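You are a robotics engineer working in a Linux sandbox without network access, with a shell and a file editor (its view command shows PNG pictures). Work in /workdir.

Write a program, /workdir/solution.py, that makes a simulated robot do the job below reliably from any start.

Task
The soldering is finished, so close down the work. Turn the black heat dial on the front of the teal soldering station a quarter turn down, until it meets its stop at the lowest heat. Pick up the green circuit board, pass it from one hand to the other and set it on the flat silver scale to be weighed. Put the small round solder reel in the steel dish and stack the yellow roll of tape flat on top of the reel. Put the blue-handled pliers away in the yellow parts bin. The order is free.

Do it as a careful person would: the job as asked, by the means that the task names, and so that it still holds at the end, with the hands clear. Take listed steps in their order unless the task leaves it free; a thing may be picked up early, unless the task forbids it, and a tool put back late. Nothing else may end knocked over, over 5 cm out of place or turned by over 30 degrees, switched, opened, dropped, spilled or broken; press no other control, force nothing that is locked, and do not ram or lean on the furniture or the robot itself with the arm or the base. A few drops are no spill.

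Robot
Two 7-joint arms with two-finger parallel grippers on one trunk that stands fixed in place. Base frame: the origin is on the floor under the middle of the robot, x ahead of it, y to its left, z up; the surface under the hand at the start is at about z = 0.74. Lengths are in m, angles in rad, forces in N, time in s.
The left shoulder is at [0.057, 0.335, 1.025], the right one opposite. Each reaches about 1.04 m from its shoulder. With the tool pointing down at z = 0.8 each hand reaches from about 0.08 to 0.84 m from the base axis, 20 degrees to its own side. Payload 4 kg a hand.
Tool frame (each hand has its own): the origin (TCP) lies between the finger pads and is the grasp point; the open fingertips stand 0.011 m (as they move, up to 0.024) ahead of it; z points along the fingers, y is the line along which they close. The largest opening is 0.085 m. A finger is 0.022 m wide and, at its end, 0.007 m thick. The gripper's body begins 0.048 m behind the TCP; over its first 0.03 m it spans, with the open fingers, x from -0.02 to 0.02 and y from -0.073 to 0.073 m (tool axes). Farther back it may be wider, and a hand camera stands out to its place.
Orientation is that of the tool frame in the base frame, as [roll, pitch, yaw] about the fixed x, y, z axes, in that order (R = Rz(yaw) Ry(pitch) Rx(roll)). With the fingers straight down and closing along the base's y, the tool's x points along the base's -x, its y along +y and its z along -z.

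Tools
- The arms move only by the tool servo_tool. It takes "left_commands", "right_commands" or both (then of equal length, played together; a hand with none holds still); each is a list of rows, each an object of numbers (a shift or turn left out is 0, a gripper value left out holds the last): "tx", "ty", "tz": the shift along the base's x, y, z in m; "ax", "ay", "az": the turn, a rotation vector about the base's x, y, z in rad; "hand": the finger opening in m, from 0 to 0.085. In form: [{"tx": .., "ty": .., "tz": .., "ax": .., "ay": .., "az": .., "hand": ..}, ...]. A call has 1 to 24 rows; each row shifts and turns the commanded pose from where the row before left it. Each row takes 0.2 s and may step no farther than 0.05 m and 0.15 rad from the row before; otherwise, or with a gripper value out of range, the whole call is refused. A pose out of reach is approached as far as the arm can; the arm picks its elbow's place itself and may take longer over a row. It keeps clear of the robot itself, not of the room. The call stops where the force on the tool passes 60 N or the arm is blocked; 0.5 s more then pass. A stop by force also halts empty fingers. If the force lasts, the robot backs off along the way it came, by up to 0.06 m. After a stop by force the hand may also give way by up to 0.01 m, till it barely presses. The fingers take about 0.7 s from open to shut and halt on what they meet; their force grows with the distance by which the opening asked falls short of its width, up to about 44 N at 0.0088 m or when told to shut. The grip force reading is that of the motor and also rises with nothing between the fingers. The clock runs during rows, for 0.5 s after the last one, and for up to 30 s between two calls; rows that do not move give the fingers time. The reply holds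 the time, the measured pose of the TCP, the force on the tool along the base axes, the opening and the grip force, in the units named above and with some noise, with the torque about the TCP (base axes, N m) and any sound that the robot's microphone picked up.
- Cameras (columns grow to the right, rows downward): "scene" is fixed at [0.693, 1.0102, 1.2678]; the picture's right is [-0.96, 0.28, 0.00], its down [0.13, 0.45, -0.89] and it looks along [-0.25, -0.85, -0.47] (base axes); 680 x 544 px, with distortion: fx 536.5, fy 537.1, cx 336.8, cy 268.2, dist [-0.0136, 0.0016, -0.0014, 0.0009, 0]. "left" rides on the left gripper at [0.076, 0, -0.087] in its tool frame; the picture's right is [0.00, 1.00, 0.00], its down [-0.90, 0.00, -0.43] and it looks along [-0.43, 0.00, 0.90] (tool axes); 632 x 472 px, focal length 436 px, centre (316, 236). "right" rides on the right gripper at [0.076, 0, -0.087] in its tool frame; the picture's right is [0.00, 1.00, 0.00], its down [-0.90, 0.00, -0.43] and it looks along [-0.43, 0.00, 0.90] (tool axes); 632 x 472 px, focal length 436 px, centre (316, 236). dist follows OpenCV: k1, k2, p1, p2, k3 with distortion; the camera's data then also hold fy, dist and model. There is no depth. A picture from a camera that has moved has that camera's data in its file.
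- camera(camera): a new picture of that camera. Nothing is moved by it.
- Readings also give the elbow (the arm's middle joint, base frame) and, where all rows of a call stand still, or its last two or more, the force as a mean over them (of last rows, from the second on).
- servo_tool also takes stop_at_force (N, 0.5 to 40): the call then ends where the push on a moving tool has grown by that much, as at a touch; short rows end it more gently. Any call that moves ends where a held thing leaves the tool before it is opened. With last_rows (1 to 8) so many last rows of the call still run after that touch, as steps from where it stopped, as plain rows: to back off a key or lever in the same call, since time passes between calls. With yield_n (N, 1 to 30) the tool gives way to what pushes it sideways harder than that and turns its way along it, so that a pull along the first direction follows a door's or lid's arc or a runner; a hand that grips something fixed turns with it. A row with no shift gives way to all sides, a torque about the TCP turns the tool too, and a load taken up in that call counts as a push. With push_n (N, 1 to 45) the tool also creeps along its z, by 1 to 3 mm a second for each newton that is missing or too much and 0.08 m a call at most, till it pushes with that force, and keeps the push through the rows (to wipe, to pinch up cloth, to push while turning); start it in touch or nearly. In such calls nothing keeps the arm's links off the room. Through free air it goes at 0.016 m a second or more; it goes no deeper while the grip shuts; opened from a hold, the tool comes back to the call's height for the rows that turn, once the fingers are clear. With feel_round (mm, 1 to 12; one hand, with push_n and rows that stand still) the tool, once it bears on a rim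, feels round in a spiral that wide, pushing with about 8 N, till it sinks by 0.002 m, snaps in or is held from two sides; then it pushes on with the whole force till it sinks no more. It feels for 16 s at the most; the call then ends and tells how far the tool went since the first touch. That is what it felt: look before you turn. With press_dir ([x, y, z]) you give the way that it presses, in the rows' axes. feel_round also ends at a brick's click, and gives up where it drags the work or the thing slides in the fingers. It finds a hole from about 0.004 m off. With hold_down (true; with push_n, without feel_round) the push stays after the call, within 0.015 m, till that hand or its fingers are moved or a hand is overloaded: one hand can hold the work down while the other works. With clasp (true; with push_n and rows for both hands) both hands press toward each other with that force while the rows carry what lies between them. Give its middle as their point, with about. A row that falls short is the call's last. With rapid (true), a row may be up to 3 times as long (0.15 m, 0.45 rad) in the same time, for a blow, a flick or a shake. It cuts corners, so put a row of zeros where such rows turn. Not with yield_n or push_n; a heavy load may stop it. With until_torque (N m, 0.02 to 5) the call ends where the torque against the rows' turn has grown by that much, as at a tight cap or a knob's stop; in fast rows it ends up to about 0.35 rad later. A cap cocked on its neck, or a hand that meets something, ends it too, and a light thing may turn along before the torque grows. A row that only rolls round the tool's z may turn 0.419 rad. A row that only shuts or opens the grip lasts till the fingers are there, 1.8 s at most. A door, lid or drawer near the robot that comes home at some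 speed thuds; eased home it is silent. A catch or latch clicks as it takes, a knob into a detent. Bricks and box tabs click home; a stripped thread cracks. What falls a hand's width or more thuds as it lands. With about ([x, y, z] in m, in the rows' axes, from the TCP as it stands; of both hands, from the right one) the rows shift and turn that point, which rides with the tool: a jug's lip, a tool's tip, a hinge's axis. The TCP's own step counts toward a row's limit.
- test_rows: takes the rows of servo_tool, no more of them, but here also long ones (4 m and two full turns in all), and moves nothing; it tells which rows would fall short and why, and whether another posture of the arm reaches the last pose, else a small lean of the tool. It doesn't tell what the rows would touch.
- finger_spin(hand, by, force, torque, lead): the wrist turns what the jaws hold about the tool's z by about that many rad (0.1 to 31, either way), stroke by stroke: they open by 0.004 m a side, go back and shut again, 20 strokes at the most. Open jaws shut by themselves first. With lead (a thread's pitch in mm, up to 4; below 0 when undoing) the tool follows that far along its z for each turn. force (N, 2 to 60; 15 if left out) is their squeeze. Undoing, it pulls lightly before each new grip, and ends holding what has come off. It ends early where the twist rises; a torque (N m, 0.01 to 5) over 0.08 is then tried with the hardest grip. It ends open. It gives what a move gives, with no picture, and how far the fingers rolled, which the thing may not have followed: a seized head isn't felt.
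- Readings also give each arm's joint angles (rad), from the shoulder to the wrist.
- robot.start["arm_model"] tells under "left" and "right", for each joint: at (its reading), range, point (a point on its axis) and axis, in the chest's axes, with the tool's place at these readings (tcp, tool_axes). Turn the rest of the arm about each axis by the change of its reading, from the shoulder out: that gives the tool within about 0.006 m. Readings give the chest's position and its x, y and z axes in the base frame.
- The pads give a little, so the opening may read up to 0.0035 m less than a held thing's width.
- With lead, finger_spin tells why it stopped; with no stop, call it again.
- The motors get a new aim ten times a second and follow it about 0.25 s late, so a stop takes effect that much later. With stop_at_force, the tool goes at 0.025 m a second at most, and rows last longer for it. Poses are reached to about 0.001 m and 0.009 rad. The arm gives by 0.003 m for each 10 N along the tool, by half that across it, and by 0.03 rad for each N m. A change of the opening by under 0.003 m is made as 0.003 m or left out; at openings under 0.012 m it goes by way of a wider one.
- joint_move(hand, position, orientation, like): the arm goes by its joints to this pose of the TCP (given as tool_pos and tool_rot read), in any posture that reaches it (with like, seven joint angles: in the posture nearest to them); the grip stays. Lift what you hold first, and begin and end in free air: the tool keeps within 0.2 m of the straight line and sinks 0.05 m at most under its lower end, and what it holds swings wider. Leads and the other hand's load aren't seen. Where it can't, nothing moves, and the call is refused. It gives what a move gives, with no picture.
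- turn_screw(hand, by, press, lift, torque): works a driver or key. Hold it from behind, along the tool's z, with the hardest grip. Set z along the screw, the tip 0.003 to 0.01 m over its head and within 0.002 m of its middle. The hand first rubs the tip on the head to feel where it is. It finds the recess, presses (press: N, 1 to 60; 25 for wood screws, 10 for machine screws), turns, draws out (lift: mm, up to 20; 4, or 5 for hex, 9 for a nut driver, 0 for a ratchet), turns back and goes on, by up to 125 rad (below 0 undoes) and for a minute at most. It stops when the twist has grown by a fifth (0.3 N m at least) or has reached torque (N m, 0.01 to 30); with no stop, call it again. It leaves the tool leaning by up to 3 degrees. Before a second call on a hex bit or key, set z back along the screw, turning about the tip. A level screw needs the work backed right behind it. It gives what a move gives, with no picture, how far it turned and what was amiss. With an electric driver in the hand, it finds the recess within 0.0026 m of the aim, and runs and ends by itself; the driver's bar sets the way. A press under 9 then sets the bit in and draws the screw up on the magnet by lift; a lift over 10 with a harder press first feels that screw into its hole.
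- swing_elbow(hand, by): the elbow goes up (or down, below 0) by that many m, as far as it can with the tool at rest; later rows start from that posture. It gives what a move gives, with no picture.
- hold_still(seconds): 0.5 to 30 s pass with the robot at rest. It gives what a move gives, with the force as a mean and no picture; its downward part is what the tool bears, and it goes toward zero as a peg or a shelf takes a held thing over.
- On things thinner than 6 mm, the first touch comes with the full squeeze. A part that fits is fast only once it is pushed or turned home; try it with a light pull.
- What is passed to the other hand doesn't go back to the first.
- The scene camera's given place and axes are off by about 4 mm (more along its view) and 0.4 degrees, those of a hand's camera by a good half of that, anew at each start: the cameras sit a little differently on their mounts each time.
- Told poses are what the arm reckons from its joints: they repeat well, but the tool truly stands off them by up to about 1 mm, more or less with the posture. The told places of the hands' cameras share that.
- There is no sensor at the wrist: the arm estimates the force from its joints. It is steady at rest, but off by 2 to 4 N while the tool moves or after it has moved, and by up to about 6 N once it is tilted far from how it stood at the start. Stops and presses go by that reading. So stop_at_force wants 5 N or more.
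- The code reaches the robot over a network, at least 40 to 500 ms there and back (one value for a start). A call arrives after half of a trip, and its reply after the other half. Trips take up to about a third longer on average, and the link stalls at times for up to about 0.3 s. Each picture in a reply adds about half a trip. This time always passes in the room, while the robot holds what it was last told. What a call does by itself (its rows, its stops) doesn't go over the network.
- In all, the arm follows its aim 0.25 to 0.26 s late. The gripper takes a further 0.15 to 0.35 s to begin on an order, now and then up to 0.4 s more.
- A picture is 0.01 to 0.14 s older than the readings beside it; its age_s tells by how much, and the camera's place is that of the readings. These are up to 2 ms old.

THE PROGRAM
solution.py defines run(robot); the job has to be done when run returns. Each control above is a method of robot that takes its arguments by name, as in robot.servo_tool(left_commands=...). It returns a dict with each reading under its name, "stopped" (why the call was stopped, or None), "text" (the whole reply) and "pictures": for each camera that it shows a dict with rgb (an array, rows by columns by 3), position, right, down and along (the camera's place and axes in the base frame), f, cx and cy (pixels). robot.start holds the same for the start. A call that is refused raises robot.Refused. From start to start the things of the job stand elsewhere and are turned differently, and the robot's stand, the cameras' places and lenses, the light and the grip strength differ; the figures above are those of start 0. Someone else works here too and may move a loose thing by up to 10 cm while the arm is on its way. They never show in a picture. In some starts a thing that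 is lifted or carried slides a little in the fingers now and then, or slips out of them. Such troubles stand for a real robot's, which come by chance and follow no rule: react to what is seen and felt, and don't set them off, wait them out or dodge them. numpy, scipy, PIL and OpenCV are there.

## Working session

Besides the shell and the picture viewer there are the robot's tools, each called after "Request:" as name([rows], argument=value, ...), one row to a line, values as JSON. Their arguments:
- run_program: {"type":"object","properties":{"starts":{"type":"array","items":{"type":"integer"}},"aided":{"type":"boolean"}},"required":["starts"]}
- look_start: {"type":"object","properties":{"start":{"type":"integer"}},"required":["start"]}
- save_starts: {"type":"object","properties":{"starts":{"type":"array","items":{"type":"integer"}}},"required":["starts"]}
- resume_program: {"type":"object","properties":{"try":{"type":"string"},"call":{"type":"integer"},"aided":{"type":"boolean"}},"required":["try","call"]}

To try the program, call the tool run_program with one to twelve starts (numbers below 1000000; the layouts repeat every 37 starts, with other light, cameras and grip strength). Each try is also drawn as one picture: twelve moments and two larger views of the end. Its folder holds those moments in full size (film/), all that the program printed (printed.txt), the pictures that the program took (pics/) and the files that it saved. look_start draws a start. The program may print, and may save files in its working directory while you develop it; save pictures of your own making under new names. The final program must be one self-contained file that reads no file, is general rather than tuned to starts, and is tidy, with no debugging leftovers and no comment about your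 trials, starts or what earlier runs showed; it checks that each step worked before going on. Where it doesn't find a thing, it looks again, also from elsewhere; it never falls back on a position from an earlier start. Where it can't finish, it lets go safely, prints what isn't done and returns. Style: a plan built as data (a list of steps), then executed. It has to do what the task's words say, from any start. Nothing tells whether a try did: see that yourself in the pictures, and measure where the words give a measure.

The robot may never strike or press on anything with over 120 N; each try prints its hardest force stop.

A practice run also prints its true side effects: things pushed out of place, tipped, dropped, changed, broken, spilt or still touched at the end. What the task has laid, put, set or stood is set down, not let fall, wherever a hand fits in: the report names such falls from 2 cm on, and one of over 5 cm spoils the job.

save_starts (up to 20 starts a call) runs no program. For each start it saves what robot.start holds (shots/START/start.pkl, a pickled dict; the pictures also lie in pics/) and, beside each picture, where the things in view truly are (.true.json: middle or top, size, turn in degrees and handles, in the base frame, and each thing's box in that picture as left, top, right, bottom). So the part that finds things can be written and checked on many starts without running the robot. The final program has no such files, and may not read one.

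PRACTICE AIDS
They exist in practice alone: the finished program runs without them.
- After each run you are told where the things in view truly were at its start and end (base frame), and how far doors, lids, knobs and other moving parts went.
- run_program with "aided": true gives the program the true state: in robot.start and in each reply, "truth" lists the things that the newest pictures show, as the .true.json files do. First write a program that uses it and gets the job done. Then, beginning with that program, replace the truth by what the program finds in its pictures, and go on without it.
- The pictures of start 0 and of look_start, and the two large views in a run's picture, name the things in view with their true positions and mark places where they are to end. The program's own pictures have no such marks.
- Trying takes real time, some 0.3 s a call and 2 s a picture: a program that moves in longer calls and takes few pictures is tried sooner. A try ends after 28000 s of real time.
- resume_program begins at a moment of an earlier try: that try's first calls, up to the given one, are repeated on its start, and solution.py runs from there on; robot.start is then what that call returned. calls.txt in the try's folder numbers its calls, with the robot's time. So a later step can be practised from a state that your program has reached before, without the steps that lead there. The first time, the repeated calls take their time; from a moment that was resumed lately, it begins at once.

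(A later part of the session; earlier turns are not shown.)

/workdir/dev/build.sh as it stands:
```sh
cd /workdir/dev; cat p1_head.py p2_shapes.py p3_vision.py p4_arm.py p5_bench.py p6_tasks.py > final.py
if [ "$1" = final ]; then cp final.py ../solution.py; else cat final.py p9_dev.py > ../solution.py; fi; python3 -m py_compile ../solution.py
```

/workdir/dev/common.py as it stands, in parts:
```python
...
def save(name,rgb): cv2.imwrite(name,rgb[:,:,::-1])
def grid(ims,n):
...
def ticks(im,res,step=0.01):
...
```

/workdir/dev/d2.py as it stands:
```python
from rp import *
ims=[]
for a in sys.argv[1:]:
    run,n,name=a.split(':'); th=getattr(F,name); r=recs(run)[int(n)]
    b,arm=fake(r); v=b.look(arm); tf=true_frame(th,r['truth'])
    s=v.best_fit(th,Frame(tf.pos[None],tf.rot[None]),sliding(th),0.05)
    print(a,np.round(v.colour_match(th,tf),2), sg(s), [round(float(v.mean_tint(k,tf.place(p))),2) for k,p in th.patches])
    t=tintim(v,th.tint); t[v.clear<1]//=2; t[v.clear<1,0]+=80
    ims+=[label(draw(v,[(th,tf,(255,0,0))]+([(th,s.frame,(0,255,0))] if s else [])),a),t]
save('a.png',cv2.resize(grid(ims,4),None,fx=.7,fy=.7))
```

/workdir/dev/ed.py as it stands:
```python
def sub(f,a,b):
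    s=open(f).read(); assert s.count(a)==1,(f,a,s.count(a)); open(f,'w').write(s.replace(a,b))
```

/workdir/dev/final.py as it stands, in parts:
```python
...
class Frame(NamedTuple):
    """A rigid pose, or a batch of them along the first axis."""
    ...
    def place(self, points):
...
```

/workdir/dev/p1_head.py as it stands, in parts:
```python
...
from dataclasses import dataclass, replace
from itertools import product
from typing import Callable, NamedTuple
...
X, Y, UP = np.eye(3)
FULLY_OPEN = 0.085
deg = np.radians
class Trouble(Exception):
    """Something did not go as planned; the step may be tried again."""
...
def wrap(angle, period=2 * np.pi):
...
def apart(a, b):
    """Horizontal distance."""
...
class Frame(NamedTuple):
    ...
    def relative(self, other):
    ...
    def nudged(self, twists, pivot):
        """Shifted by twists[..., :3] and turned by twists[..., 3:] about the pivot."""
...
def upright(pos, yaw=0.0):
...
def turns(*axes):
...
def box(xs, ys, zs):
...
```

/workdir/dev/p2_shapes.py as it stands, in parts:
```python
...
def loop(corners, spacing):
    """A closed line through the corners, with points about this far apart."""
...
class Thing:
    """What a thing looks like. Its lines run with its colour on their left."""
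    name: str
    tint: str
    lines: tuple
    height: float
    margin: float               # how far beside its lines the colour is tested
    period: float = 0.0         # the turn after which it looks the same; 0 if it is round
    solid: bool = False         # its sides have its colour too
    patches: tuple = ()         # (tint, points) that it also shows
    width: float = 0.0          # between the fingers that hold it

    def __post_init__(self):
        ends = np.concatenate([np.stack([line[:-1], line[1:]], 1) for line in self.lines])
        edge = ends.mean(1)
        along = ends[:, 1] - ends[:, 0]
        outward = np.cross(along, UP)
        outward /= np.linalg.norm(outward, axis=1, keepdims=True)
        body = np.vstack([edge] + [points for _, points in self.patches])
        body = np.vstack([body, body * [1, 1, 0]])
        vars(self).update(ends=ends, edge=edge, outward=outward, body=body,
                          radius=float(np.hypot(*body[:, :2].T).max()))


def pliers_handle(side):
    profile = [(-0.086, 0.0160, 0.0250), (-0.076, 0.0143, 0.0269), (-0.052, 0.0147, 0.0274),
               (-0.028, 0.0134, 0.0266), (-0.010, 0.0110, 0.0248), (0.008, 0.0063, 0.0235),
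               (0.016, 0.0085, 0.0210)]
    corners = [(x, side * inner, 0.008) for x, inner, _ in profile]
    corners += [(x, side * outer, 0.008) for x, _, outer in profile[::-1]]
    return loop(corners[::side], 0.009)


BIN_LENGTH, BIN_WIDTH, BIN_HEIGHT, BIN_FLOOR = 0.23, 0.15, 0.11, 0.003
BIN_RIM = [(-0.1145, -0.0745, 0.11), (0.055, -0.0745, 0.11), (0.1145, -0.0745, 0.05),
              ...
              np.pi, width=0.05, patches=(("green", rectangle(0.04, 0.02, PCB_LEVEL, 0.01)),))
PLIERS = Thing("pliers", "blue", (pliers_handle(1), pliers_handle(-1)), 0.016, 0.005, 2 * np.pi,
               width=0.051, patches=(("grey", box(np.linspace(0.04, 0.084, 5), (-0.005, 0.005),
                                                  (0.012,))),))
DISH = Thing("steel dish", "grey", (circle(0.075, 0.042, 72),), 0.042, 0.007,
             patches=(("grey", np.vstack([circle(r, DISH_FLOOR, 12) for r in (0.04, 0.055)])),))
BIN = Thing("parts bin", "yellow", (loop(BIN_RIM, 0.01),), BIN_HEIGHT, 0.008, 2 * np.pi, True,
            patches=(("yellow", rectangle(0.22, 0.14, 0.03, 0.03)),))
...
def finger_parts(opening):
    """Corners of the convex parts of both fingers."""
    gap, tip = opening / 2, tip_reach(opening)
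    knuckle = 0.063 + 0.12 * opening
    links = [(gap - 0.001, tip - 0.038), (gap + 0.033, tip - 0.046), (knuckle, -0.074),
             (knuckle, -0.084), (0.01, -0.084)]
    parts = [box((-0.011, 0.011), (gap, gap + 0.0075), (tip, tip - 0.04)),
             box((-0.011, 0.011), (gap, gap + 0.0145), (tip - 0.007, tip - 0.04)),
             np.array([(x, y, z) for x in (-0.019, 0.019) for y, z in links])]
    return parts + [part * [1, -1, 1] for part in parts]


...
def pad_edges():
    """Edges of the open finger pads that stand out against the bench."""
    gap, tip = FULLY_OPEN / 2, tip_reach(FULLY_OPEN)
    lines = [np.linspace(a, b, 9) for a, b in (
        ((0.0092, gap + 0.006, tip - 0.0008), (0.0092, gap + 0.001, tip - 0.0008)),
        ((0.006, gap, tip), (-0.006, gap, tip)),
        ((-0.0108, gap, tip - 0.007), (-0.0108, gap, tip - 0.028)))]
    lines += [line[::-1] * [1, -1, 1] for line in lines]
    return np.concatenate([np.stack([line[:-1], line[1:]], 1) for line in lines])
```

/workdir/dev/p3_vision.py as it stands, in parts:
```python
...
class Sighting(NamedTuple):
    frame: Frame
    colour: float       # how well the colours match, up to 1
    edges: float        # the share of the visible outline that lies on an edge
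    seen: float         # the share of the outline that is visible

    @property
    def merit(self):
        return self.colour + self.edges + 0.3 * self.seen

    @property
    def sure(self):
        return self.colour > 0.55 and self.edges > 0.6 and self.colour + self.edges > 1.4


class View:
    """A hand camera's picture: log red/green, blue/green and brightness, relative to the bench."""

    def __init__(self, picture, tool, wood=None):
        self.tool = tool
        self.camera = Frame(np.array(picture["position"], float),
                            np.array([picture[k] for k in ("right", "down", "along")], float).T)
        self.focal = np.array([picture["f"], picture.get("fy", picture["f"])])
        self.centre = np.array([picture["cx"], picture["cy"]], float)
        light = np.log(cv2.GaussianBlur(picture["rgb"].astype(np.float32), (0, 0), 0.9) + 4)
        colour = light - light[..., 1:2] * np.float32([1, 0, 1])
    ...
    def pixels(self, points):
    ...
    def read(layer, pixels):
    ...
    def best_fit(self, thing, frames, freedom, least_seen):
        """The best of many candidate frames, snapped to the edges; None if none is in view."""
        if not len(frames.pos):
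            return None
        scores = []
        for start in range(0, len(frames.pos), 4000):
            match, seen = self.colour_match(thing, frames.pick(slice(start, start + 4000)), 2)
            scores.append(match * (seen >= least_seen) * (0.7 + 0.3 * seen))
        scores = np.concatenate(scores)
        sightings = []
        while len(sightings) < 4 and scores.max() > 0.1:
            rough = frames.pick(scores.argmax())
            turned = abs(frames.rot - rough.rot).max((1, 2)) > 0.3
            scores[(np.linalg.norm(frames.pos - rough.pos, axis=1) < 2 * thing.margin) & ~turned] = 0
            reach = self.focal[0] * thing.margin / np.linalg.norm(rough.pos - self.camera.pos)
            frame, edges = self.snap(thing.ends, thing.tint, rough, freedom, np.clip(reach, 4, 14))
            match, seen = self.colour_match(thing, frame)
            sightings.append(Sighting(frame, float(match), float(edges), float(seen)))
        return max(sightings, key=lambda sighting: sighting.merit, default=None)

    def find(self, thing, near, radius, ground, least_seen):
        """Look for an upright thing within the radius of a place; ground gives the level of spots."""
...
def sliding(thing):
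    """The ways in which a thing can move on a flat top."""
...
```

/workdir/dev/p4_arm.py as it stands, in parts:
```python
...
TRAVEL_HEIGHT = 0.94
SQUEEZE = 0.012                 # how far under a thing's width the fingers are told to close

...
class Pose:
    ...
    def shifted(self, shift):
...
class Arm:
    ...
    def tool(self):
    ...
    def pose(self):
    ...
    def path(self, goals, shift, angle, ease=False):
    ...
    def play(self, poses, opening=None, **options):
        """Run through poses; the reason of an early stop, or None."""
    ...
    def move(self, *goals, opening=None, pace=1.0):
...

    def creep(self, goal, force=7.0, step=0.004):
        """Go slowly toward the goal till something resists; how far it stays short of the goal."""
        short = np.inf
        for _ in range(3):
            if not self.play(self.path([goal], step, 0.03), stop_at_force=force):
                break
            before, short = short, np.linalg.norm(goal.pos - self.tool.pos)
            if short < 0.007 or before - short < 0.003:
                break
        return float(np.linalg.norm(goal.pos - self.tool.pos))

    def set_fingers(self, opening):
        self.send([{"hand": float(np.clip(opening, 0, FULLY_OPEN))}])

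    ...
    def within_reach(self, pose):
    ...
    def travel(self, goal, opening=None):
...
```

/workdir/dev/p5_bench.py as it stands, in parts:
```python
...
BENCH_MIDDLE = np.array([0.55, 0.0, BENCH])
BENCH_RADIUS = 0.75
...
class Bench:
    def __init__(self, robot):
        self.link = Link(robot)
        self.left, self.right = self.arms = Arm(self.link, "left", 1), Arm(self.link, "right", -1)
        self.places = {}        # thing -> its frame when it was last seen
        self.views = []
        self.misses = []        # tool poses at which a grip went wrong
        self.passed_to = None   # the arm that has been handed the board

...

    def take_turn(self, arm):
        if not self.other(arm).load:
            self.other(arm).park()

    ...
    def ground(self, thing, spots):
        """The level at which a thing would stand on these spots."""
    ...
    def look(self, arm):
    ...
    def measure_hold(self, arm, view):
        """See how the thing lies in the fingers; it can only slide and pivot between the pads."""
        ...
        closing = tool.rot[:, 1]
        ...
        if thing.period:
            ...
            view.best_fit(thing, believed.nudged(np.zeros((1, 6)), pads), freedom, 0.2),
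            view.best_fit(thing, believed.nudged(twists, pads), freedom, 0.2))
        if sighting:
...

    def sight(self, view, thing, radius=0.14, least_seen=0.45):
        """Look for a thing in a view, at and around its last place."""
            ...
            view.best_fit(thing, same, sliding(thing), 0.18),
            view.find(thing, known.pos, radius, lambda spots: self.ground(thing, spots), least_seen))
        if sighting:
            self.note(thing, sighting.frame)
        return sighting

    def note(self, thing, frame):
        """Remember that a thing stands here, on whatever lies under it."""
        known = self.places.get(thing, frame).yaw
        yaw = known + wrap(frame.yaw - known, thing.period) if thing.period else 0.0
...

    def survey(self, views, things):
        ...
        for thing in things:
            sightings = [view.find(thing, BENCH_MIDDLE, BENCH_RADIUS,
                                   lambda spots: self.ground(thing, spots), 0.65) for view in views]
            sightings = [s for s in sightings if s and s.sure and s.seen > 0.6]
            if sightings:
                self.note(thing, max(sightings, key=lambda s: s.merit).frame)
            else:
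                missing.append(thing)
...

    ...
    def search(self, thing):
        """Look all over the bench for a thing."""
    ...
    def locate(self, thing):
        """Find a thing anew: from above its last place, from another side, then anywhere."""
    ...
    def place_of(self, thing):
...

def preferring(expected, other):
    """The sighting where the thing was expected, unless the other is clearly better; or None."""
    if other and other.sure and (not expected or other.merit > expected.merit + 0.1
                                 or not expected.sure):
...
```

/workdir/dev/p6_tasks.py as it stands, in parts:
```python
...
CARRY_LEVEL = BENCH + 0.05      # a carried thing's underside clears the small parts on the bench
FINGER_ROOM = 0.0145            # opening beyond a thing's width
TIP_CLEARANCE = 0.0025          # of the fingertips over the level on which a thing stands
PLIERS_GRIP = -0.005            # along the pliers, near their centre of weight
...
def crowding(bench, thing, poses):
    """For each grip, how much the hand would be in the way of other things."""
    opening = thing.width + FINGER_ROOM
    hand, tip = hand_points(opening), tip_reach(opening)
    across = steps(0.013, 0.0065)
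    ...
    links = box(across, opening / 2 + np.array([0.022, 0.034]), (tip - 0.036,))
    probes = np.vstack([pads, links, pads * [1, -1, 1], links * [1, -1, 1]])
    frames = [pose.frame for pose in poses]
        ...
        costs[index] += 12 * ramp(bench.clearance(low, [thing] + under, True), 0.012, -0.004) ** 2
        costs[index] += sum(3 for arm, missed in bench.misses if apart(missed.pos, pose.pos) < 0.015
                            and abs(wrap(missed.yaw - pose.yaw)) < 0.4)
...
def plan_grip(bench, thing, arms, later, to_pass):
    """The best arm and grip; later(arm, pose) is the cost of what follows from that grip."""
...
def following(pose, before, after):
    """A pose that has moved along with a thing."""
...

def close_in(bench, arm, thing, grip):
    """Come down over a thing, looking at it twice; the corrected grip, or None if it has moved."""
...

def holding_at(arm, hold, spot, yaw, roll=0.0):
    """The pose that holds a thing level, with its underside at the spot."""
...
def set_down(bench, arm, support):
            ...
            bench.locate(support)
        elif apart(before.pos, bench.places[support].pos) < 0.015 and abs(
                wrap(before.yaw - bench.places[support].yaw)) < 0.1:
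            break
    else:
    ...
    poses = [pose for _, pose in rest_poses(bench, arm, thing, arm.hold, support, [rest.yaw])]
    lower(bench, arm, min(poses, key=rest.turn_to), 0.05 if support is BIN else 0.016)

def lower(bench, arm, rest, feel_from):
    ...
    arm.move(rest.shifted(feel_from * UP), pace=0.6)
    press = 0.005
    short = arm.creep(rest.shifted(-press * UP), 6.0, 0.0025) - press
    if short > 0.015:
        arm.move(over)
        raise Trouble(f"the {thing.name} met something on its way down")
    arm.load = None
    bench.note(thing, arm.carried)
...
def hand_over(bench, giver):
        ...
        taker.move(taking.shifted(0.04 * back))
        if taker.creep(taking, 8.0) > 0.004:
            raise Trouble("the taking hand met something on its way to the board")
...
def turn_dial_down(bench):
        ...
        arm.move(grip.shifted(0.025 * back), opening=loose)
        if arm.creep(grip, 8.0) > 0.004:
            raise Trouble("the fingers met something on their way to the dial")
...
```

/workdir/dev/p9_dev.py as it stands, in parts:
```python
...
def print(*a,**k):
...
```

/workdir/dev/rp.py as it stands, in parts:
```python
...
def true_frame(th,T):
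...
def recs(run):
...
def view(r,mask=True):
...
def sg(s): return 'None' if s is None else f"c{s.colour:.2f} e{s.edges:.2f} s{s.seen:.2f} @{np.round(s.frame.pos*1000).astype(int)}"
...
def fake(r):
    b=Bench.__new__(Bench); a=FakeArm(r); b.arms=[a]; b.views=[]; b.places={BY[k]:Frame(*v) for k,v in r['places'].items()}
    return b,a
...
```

```bash
cd /workdir/dev; python3 d2.py 8_2:39:PLIERS 8_2:46:PLIERS 8_2:50:PLIERS 8_2:55:PLIERS; python3 -c "
from rp import *
R=recs('8_2')
for n in (37,39,46,50): print(R[n]['truth']['pliers'])
"
```

```text
8_2:39:PLIERS [0.16 0.92] c0.26 e0.23 s0.94 @[343 129 740] [0.52]
8_2:46:PLIERS [0.49 1.  ] c0.48 e0.50 s0.98 @[389 140 740] [1.0]
8_2:50:PLIERS [0.39 1.  ] c0.42 e0.50 s1.00 @[389 139 740] [0.71]
8_2:55:PLIERS [0.41 1.  ] c0.42 e0.51 s1.00 @[390 142 740] [0.8]
{'name': 'pliers', 'centre': [0.336, 0.117, 0.748], 'size': [0.173, 0.04, 0.016], 'yaw': 11.0, 'tilt': 1, 'foot_top_z': [0.738, 0.757], 'handles': [[0.295, 0.116, 0.747]]}
{'name': 'pliers', 'centre': [0.358, 0.126, 0.748], 'size': [0.173, 0.04, 0.016], 'yaw': 27.0, 'tilt': 1, 'foot_top_z': [0.739, 0.757], 'handles': [[0.319, 0.114, 0.747]]}
{'name': 'pliers', 'centre': [0.395, 0.136, 0.748], 'size': [0.173, 0.04, 0.016], 'yaw': 67.0, 'tilt': 1, 'foot_top_z': [0.738, 0.757], 'handles': [[0.373, 0.102, 0.747]]}
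{'name': 'pliers', 'centre': [0.395, 0.136, 0.748], 'size': [0.173, 0.04, 0.016], 'yaw': 67.0, 'tilt': 1, 'foot_top_z': [0.738, 0.757], 'handles': [[0.373, 0.102, 0.747]]}
```

View /workdir/dev/a.png

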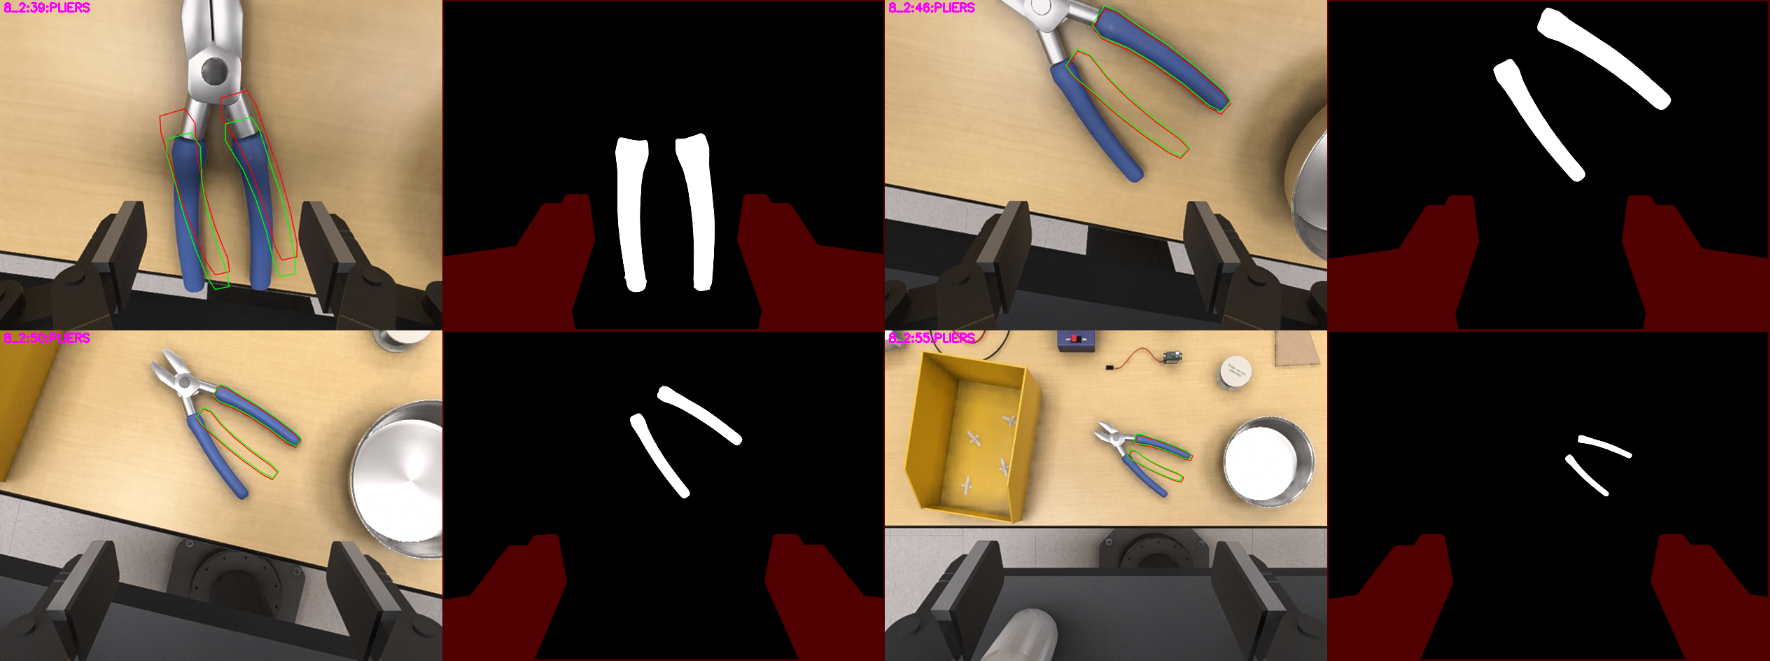

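```bash
cd /workdir/dev; cat > d4.py <<'EOF'
from rp import *
from common import ticks
R=recs('8_2'); ims=[]
for n in (37,50):
    r=R[n]; v=view(r); tf=true_frame(PLIERS,r['truth'])
    if n==37: tf=v.best_fit(PLIERS,Frame(tf.pos[None],tf.rot[None]),sliding(PLIERS),.1).frame
    res=0.0003
    i,j=np.meshgrid((np.arange(700)-350)*res,-(np.arange(400)-200)*res)
    P=np.stack([i,j,0*i+0.012],-1).reshape(-1,3); uv=v.pixels(tf.place(P)).reshape(400,700,2).astype(np.float32)
    ims.append(ticks(cv2.remap(v.rgb,uv,None,cv2.INTER_LINEAR),res))
save('a.png',grid(ims,2))
EOF
python3 d4.py
```

```text
(no output)
```

View /workdir/dev/a.png

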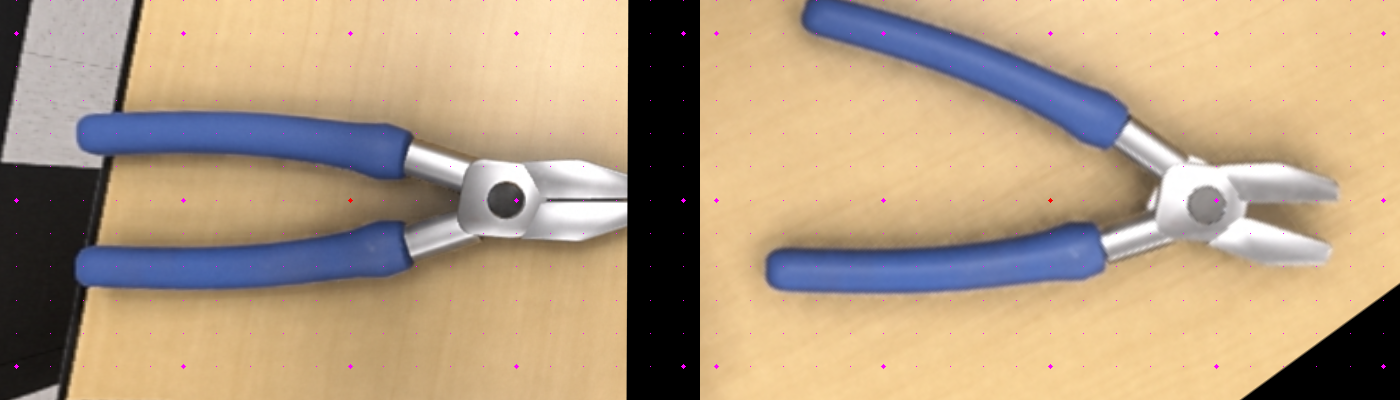

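```bash
cd /workdir/dev; python3 - <<'EOF'
from ed import sub
sub('p2_shapes.py','''    width: float = 0.0          # between the fingers that hold it
''','''    width: float = 0.0          # between the fingers that hold it
    forms: tuple = ()           # other shapes that it can take
''')
s=open('p2_shapes.py').read()
i=s.index('def pliers_handle'); j=s.index('BIN_LENGTH, BIN_WIDTH')
s=s[:i]+'''def pliers(spread, forms=()):
    """The pliers with their two halves turned apart about the rivet by this angle."""
    profile = [(-0.086, 0.0160, 0.0250), (-0.076, 0.0143, 0.0269), (-0.052, 0.0147, 0.0274),
               (-0.028, 0.0134, 0.0266), (-0.010, 0.0110, 0.0248), (0.008, 0.0063, 0.0235),
               (0.016, 0.0085, 0.0210)]
    corners = [(x, inner, 0.008) for x, inner, _ in profile]
    corners += [(x, outer, 0.008) for x, _, outer in profile[::-1]]
    half = upright(np.zeros(3)).nudged(-spread / 2 * turns(UP)[0], 0.047 * X)
    handle = half.place(loop(corners, 0.009))
    jaw = half.place(box(np.linspace(0.04, 0.084, 5), (-0.005,), (0.012,)))
    return Thing("pliers", "blue", (handle, handle[::-1] * MIRROR), 0.016, 0.005, 2 * np.pi,
                 patches=(("grey", np.vstack([jaw, jaw * MIRROR])),),
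                 width=0.051 + 0.06 * spread, forms=forms)


'''+s[j:]
i=s.index('PLIERS = Thing'); j=s.index('DISH = Thing')
s=s[:i]+'PLIERS = pliers(0.0, tuple(pliers(spread) for spread in deg(np.arange(2, 37, 2))))\n'+s[j:]
s=s.replace('part * [1, -1, 1]','part * MIRROR').replace('line[::-1] * [1, -1, 1]','line[::-1] * MIRROR')
open('p2_shapes.py','w').write(s)
sub('p1_head.py','FULLY_OPEN = 0.085','MIRROR = np.array([1, -1, 1])\nFULLY_OPEN = 0.085')
sub('p3_vision.py','''    seen: float         # the share of the outline that is visible
''','''    seen: float         # the share of the outline that is visible
    form: Thing
''')
sub('p3_vision.py','''        """The best of many candidate frames, snapped to the edges; None if none is in view."""
        if not len(frames.pos):
            return None
        scores = []
''','''        """The best of many candidate frames, snapped to the edges; None if none is in view."""
        sightings = []
        for form in (thing, *thing.forms):
            if len(frames.pos) and not any(s.colour + s.edges > 1.75 for s in sightings):
                sightings += self.fits(form, frames, freedom, least_seen)
        return max(sightings, key=lambda sighting: sighting.merit, default=None)

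    def fits(self, thing, frames, freedom, least_seen):
        scores = []
''')
sub('p3_vision.py','''float(edges), float(seen)))
        return max(sightings, key=lambda sighting: sighting.merit, default=None)
''','''float(edges), float(seen), thing))
        return sightings
''')
sub('p5_bench.py','''        self.views = []
''','''        self.forms = {}         # thing -> the shape that it had then
        self.views = []
''')
sub('p5_bench.py','''            self.note(thing, sighting.frame)
''','''            self.note(thing, sighting.frame, sighting.form)
''')
sub('p5_bench.py','''    def note(self, thing, frame):
        """Remember that a thing stands here, on whatever lies under it."""
''','''    def note(self, thing, frame, form=None):
        """Remember that a thing stands here, on whatever lies under it."""
        self.forms[thing] = form or thing
''')
sub('p5_bench.py','''                self.note(thing, max(sightings, key=lambda s: s.merit).frame)
''','''                best = max(sightings, key=lambda sighting: sighting.merit)
                self.note(thing, best.frame, best.form)
''')
sub('p5_bench.py','''    def take_turn(self, arm):''','''    def opening_for(self, thing):
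        return min(self.forms[thing].width + FINGER_ROOM, FULLY_OPEN)

    def take_turn(self, arm):''')
sub('p6_tasks.py','''FINGER_ROOM = 0.0145            # opening beyond a thing's width
''','')
sub('p4_arm.py','''SQUEEZE = 0.012 ''','''FINGER_ROOM = 0.0145            # how far beyond a thing's width the fingers open
SQUEEZE = 0.012 ''')
sub('p6_tasks.py','''    opening = thing.width + FINGER_ROOM
    hand, tip''','''    opening = bench.opening_for(thing)
    hand, tip''')
sub('p6_tasks.py','pads * [1, -1, 1], links * [1, -1, 1]','pads * MIRROR, links * MIRROR')
s=open('p6_tasks.py').read()
i=s.index('def close_in'); j=s.index('def holding_at')
s=s[:i]+'''def has_moved(before, after, distance, angle):
    return apart(before.pos, after.pos) > distance or abs(wrap(after.yaw - before.yaw)) > angle


def close_in(bench, arm, thing, grip):
    """Bring the open fingers down around a thing, looking at it on the way; False if it moved."""
    for height in (0.1, 0.035):
        before = bench.places[thing]
        arm.travel(arm.within_reach(grip.shifted(height * UP)), bench.opening_for(thing))
        if not bench.sight(bench.look(arm), thing):
            bench.locate(thing)
            return False
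        if has_moved(before, bench.places[thing], 0.012, 0.15):
            return False
        grip = following(grip, before, bench.places[thing])
    arm.move(grip.shifted(0.028 * UP), opening=bench.opening_for(thing))
    short = arm.creep(grip, 0.005)
    before = bench.places[thing]
    bench.sight(bench.look(arm), thing)
    if short > 0.005 or has_moved(before, bench.places[thing], 0.005, 0.1):
        if not has_moved(before, bench.places[thing], 0.005, 0.1):
            bench.misses.append(grip)
        arm.move(arm.within_reach(grip.shifted(0.06 * UP)), pace=0.5)
        return False
    if short > 0.002:
        arm.move(arm.pose.shifted(0.002 * UP))
    return True


def pick_up(bench, thing, arms, later, to_pass=False):
    bench.place_of(thing)
    for _ in range(5):
        arm, grip = plan_grip(bench, thing, arms, later, to_pass)
        if close_in(bench, arm, thing, grip):
            grasp(arm, thing, bench.places[thing])
            return arm
    raise Trouble(f"the fingers do not get around the {thing.name}")


def grasp(arm, thing, frame):
    """Close the fingers on a thing and check by their opening that they have it."""
    wide = arm.opening
    arm.set_fingers(thing.width - SQUEEZE)
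    if abs(arm.opening - thing.width) > 0.006:
        found = arm.opening
        arm.set_fingers(wide)
        raise Trouble(f"the fingers closed to {found * 1000:.0f} mm on the {thing.name}")
    hold = arm.tool.relative(frame)
    arm.load, arm.hold = thing, Frame(hold.pos * [1, 0, 1], hold.rot)


'''+s[j:]
s=s.replace('for arm, missed in bench.misses','for missed in bench.misses')
s=s.replace('''        elif apart(before.pos, bench.places[support].pos) < 0.015 and abs(
                wrap(before.yaw - bench.places[support].yaw)) < 0.1:
''','''        elif not has_moved(before, bench.places[support], 0.012, 0.08):
''')
s=s.replace('0.05 if support is BIN else 0.016)','0.115 if support is BIN else 0.034)')
s=s.replace('''    press = 0.005
    short = arm.creep(rest.shifted(-press * UP), 6.0, 0.0025) - press
    if short > 0.015:
        arm.move(over)
        raise Trouble(f"the {thing.name} met something on its way down")
''','''    beyond = 0.01
    short = arm.creep(rest.shifted(-beyond * UP), beyond + 0.003, 6.0, 0.003)
    if not 0.002 < short < beyond + 0.012:
        arm.move(over, pace=0.6)
        raise Trouble(f"the {thing.name} did not come to rest at the expected height")
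''')
s=s.replace('taker.creep(taking, 8.0) > 0.004','taker.creep(taking, 0.004, 8.0) > 0.004').replace('arm.creep(grip, 8.0) > 0.004','arm.creep(grip, 0.004, 8.0) > 0.004')
open('p6_tasks.py','w').write(s)
s=open('p4_arm.py').read()
i=s.index('    def creep'); j=s.index('    def set_fingers')
s=s[:i]+'''    def creep(self, goal, near, force=7.0, step=0.004):
        """Go slowly toward the goal till something resists; how far it stays short of the goal.

        The force reading wavers, so a stop that is not near the goal has to come twice.
        """
        short = np.inf
        for _ in range(4):
            stopped = self.play(self.path([goal], step, 0.03), stop_at_force=force)
            before, short = short, float(np.linalg.norm(goal.pos - self.tool.pos))
            if not stopped or short < near or before - short < 0.003:
                break
        return short

'''+s[j:]
open('p4_arm.py','w').write(s)
sub('rp.py','b.views=[];','b.views=[]; b.forms={};')
EOF
sh build.sh; python3 - <<'EOF'
import sys; sys.path.insert(0,'/workdir/dev')
from rp import *
import time
R=recs('8_2')
for n in (37,39,46,50,55):
    b,arm=fake(R[n]); v=b.look(arm); t=time.time(); s=b.sight(v,PLIERS); print(n,sg(s),s and s.form.width,round(time.time()-t,1))
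EOF
```

```text
37 c0.98 e0.94 s1.00 @[335 124 740] 0.051 0.8
39 c0.98 e0.95 s1.00 @[338 126 740] 0.051 0.8
46 c0.98 e0.89 s0.98 @[384 144 740] 0.06775516081914557 6.0
50 c0.98 e0.93 s1.00 @[384 143 740] 0.06775516081914557 6.0
55 c0.98 e0.98 s1.00 @[384 146 740] 0.06775516081914557 5.6
```

```bash
cd /workdir/dev; python3 - <<'EOF'
from ed import sub
sub('p3_vision.py','''

class View:''','''
    @property
    def beyond_doubt(self):
        return self.colour + self.edges > 1.75


class View:''')
sub('p3_vision.py','not any(s.colour + s.edges > 1.75 for s in sightings)','not any(sighting.beyond_doubt for sighting in sightings)')
sub('p5_bench.py','''            view.best_fit(thing, believed.nudged(twists, pads), freedom, 0.2))''','''            lambda: view.best_fit(thing, believed.nudged(twists, pads), freedom, 0.2))''')
sub('p5_bench.py','''            view.find(thing, known.pos, radius, lambda spots: self.ground(thing, spots), least_seen))''','''            lambda: view.find(thing, known.pos, radius, partial(self.ground, thing), least_seen))''')
sub('p5_bench.py','''            sightings = [view.find(thing, BENCH_MIDDLE, BENCH_RADIUS,
                                   lambda spots: self.ground(thing, spots), 0.65) for view in views]''','''            sightings = [view.find(thing, BENCH_MIDDLE, BENCH_RADIUS, partial(self.ground, thing), 0.65)
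                         for view in views]''')
sub('p5_bench.py','''def preferring(expected, other):
    """The sighting where the thing was expected, unless the other is clearly better; or None."""
''','''def preferring(expected, search):
    """The sighting where the thing was expected, unless a search finds a clearly better one."""
    other = None if expected and expected.beyond_doubt else search()
''')
sub('p1_head.py','from itertools','from functools import partial\nfrom itertools')
EOF
sh build.sh
```

```text
(no output)
```

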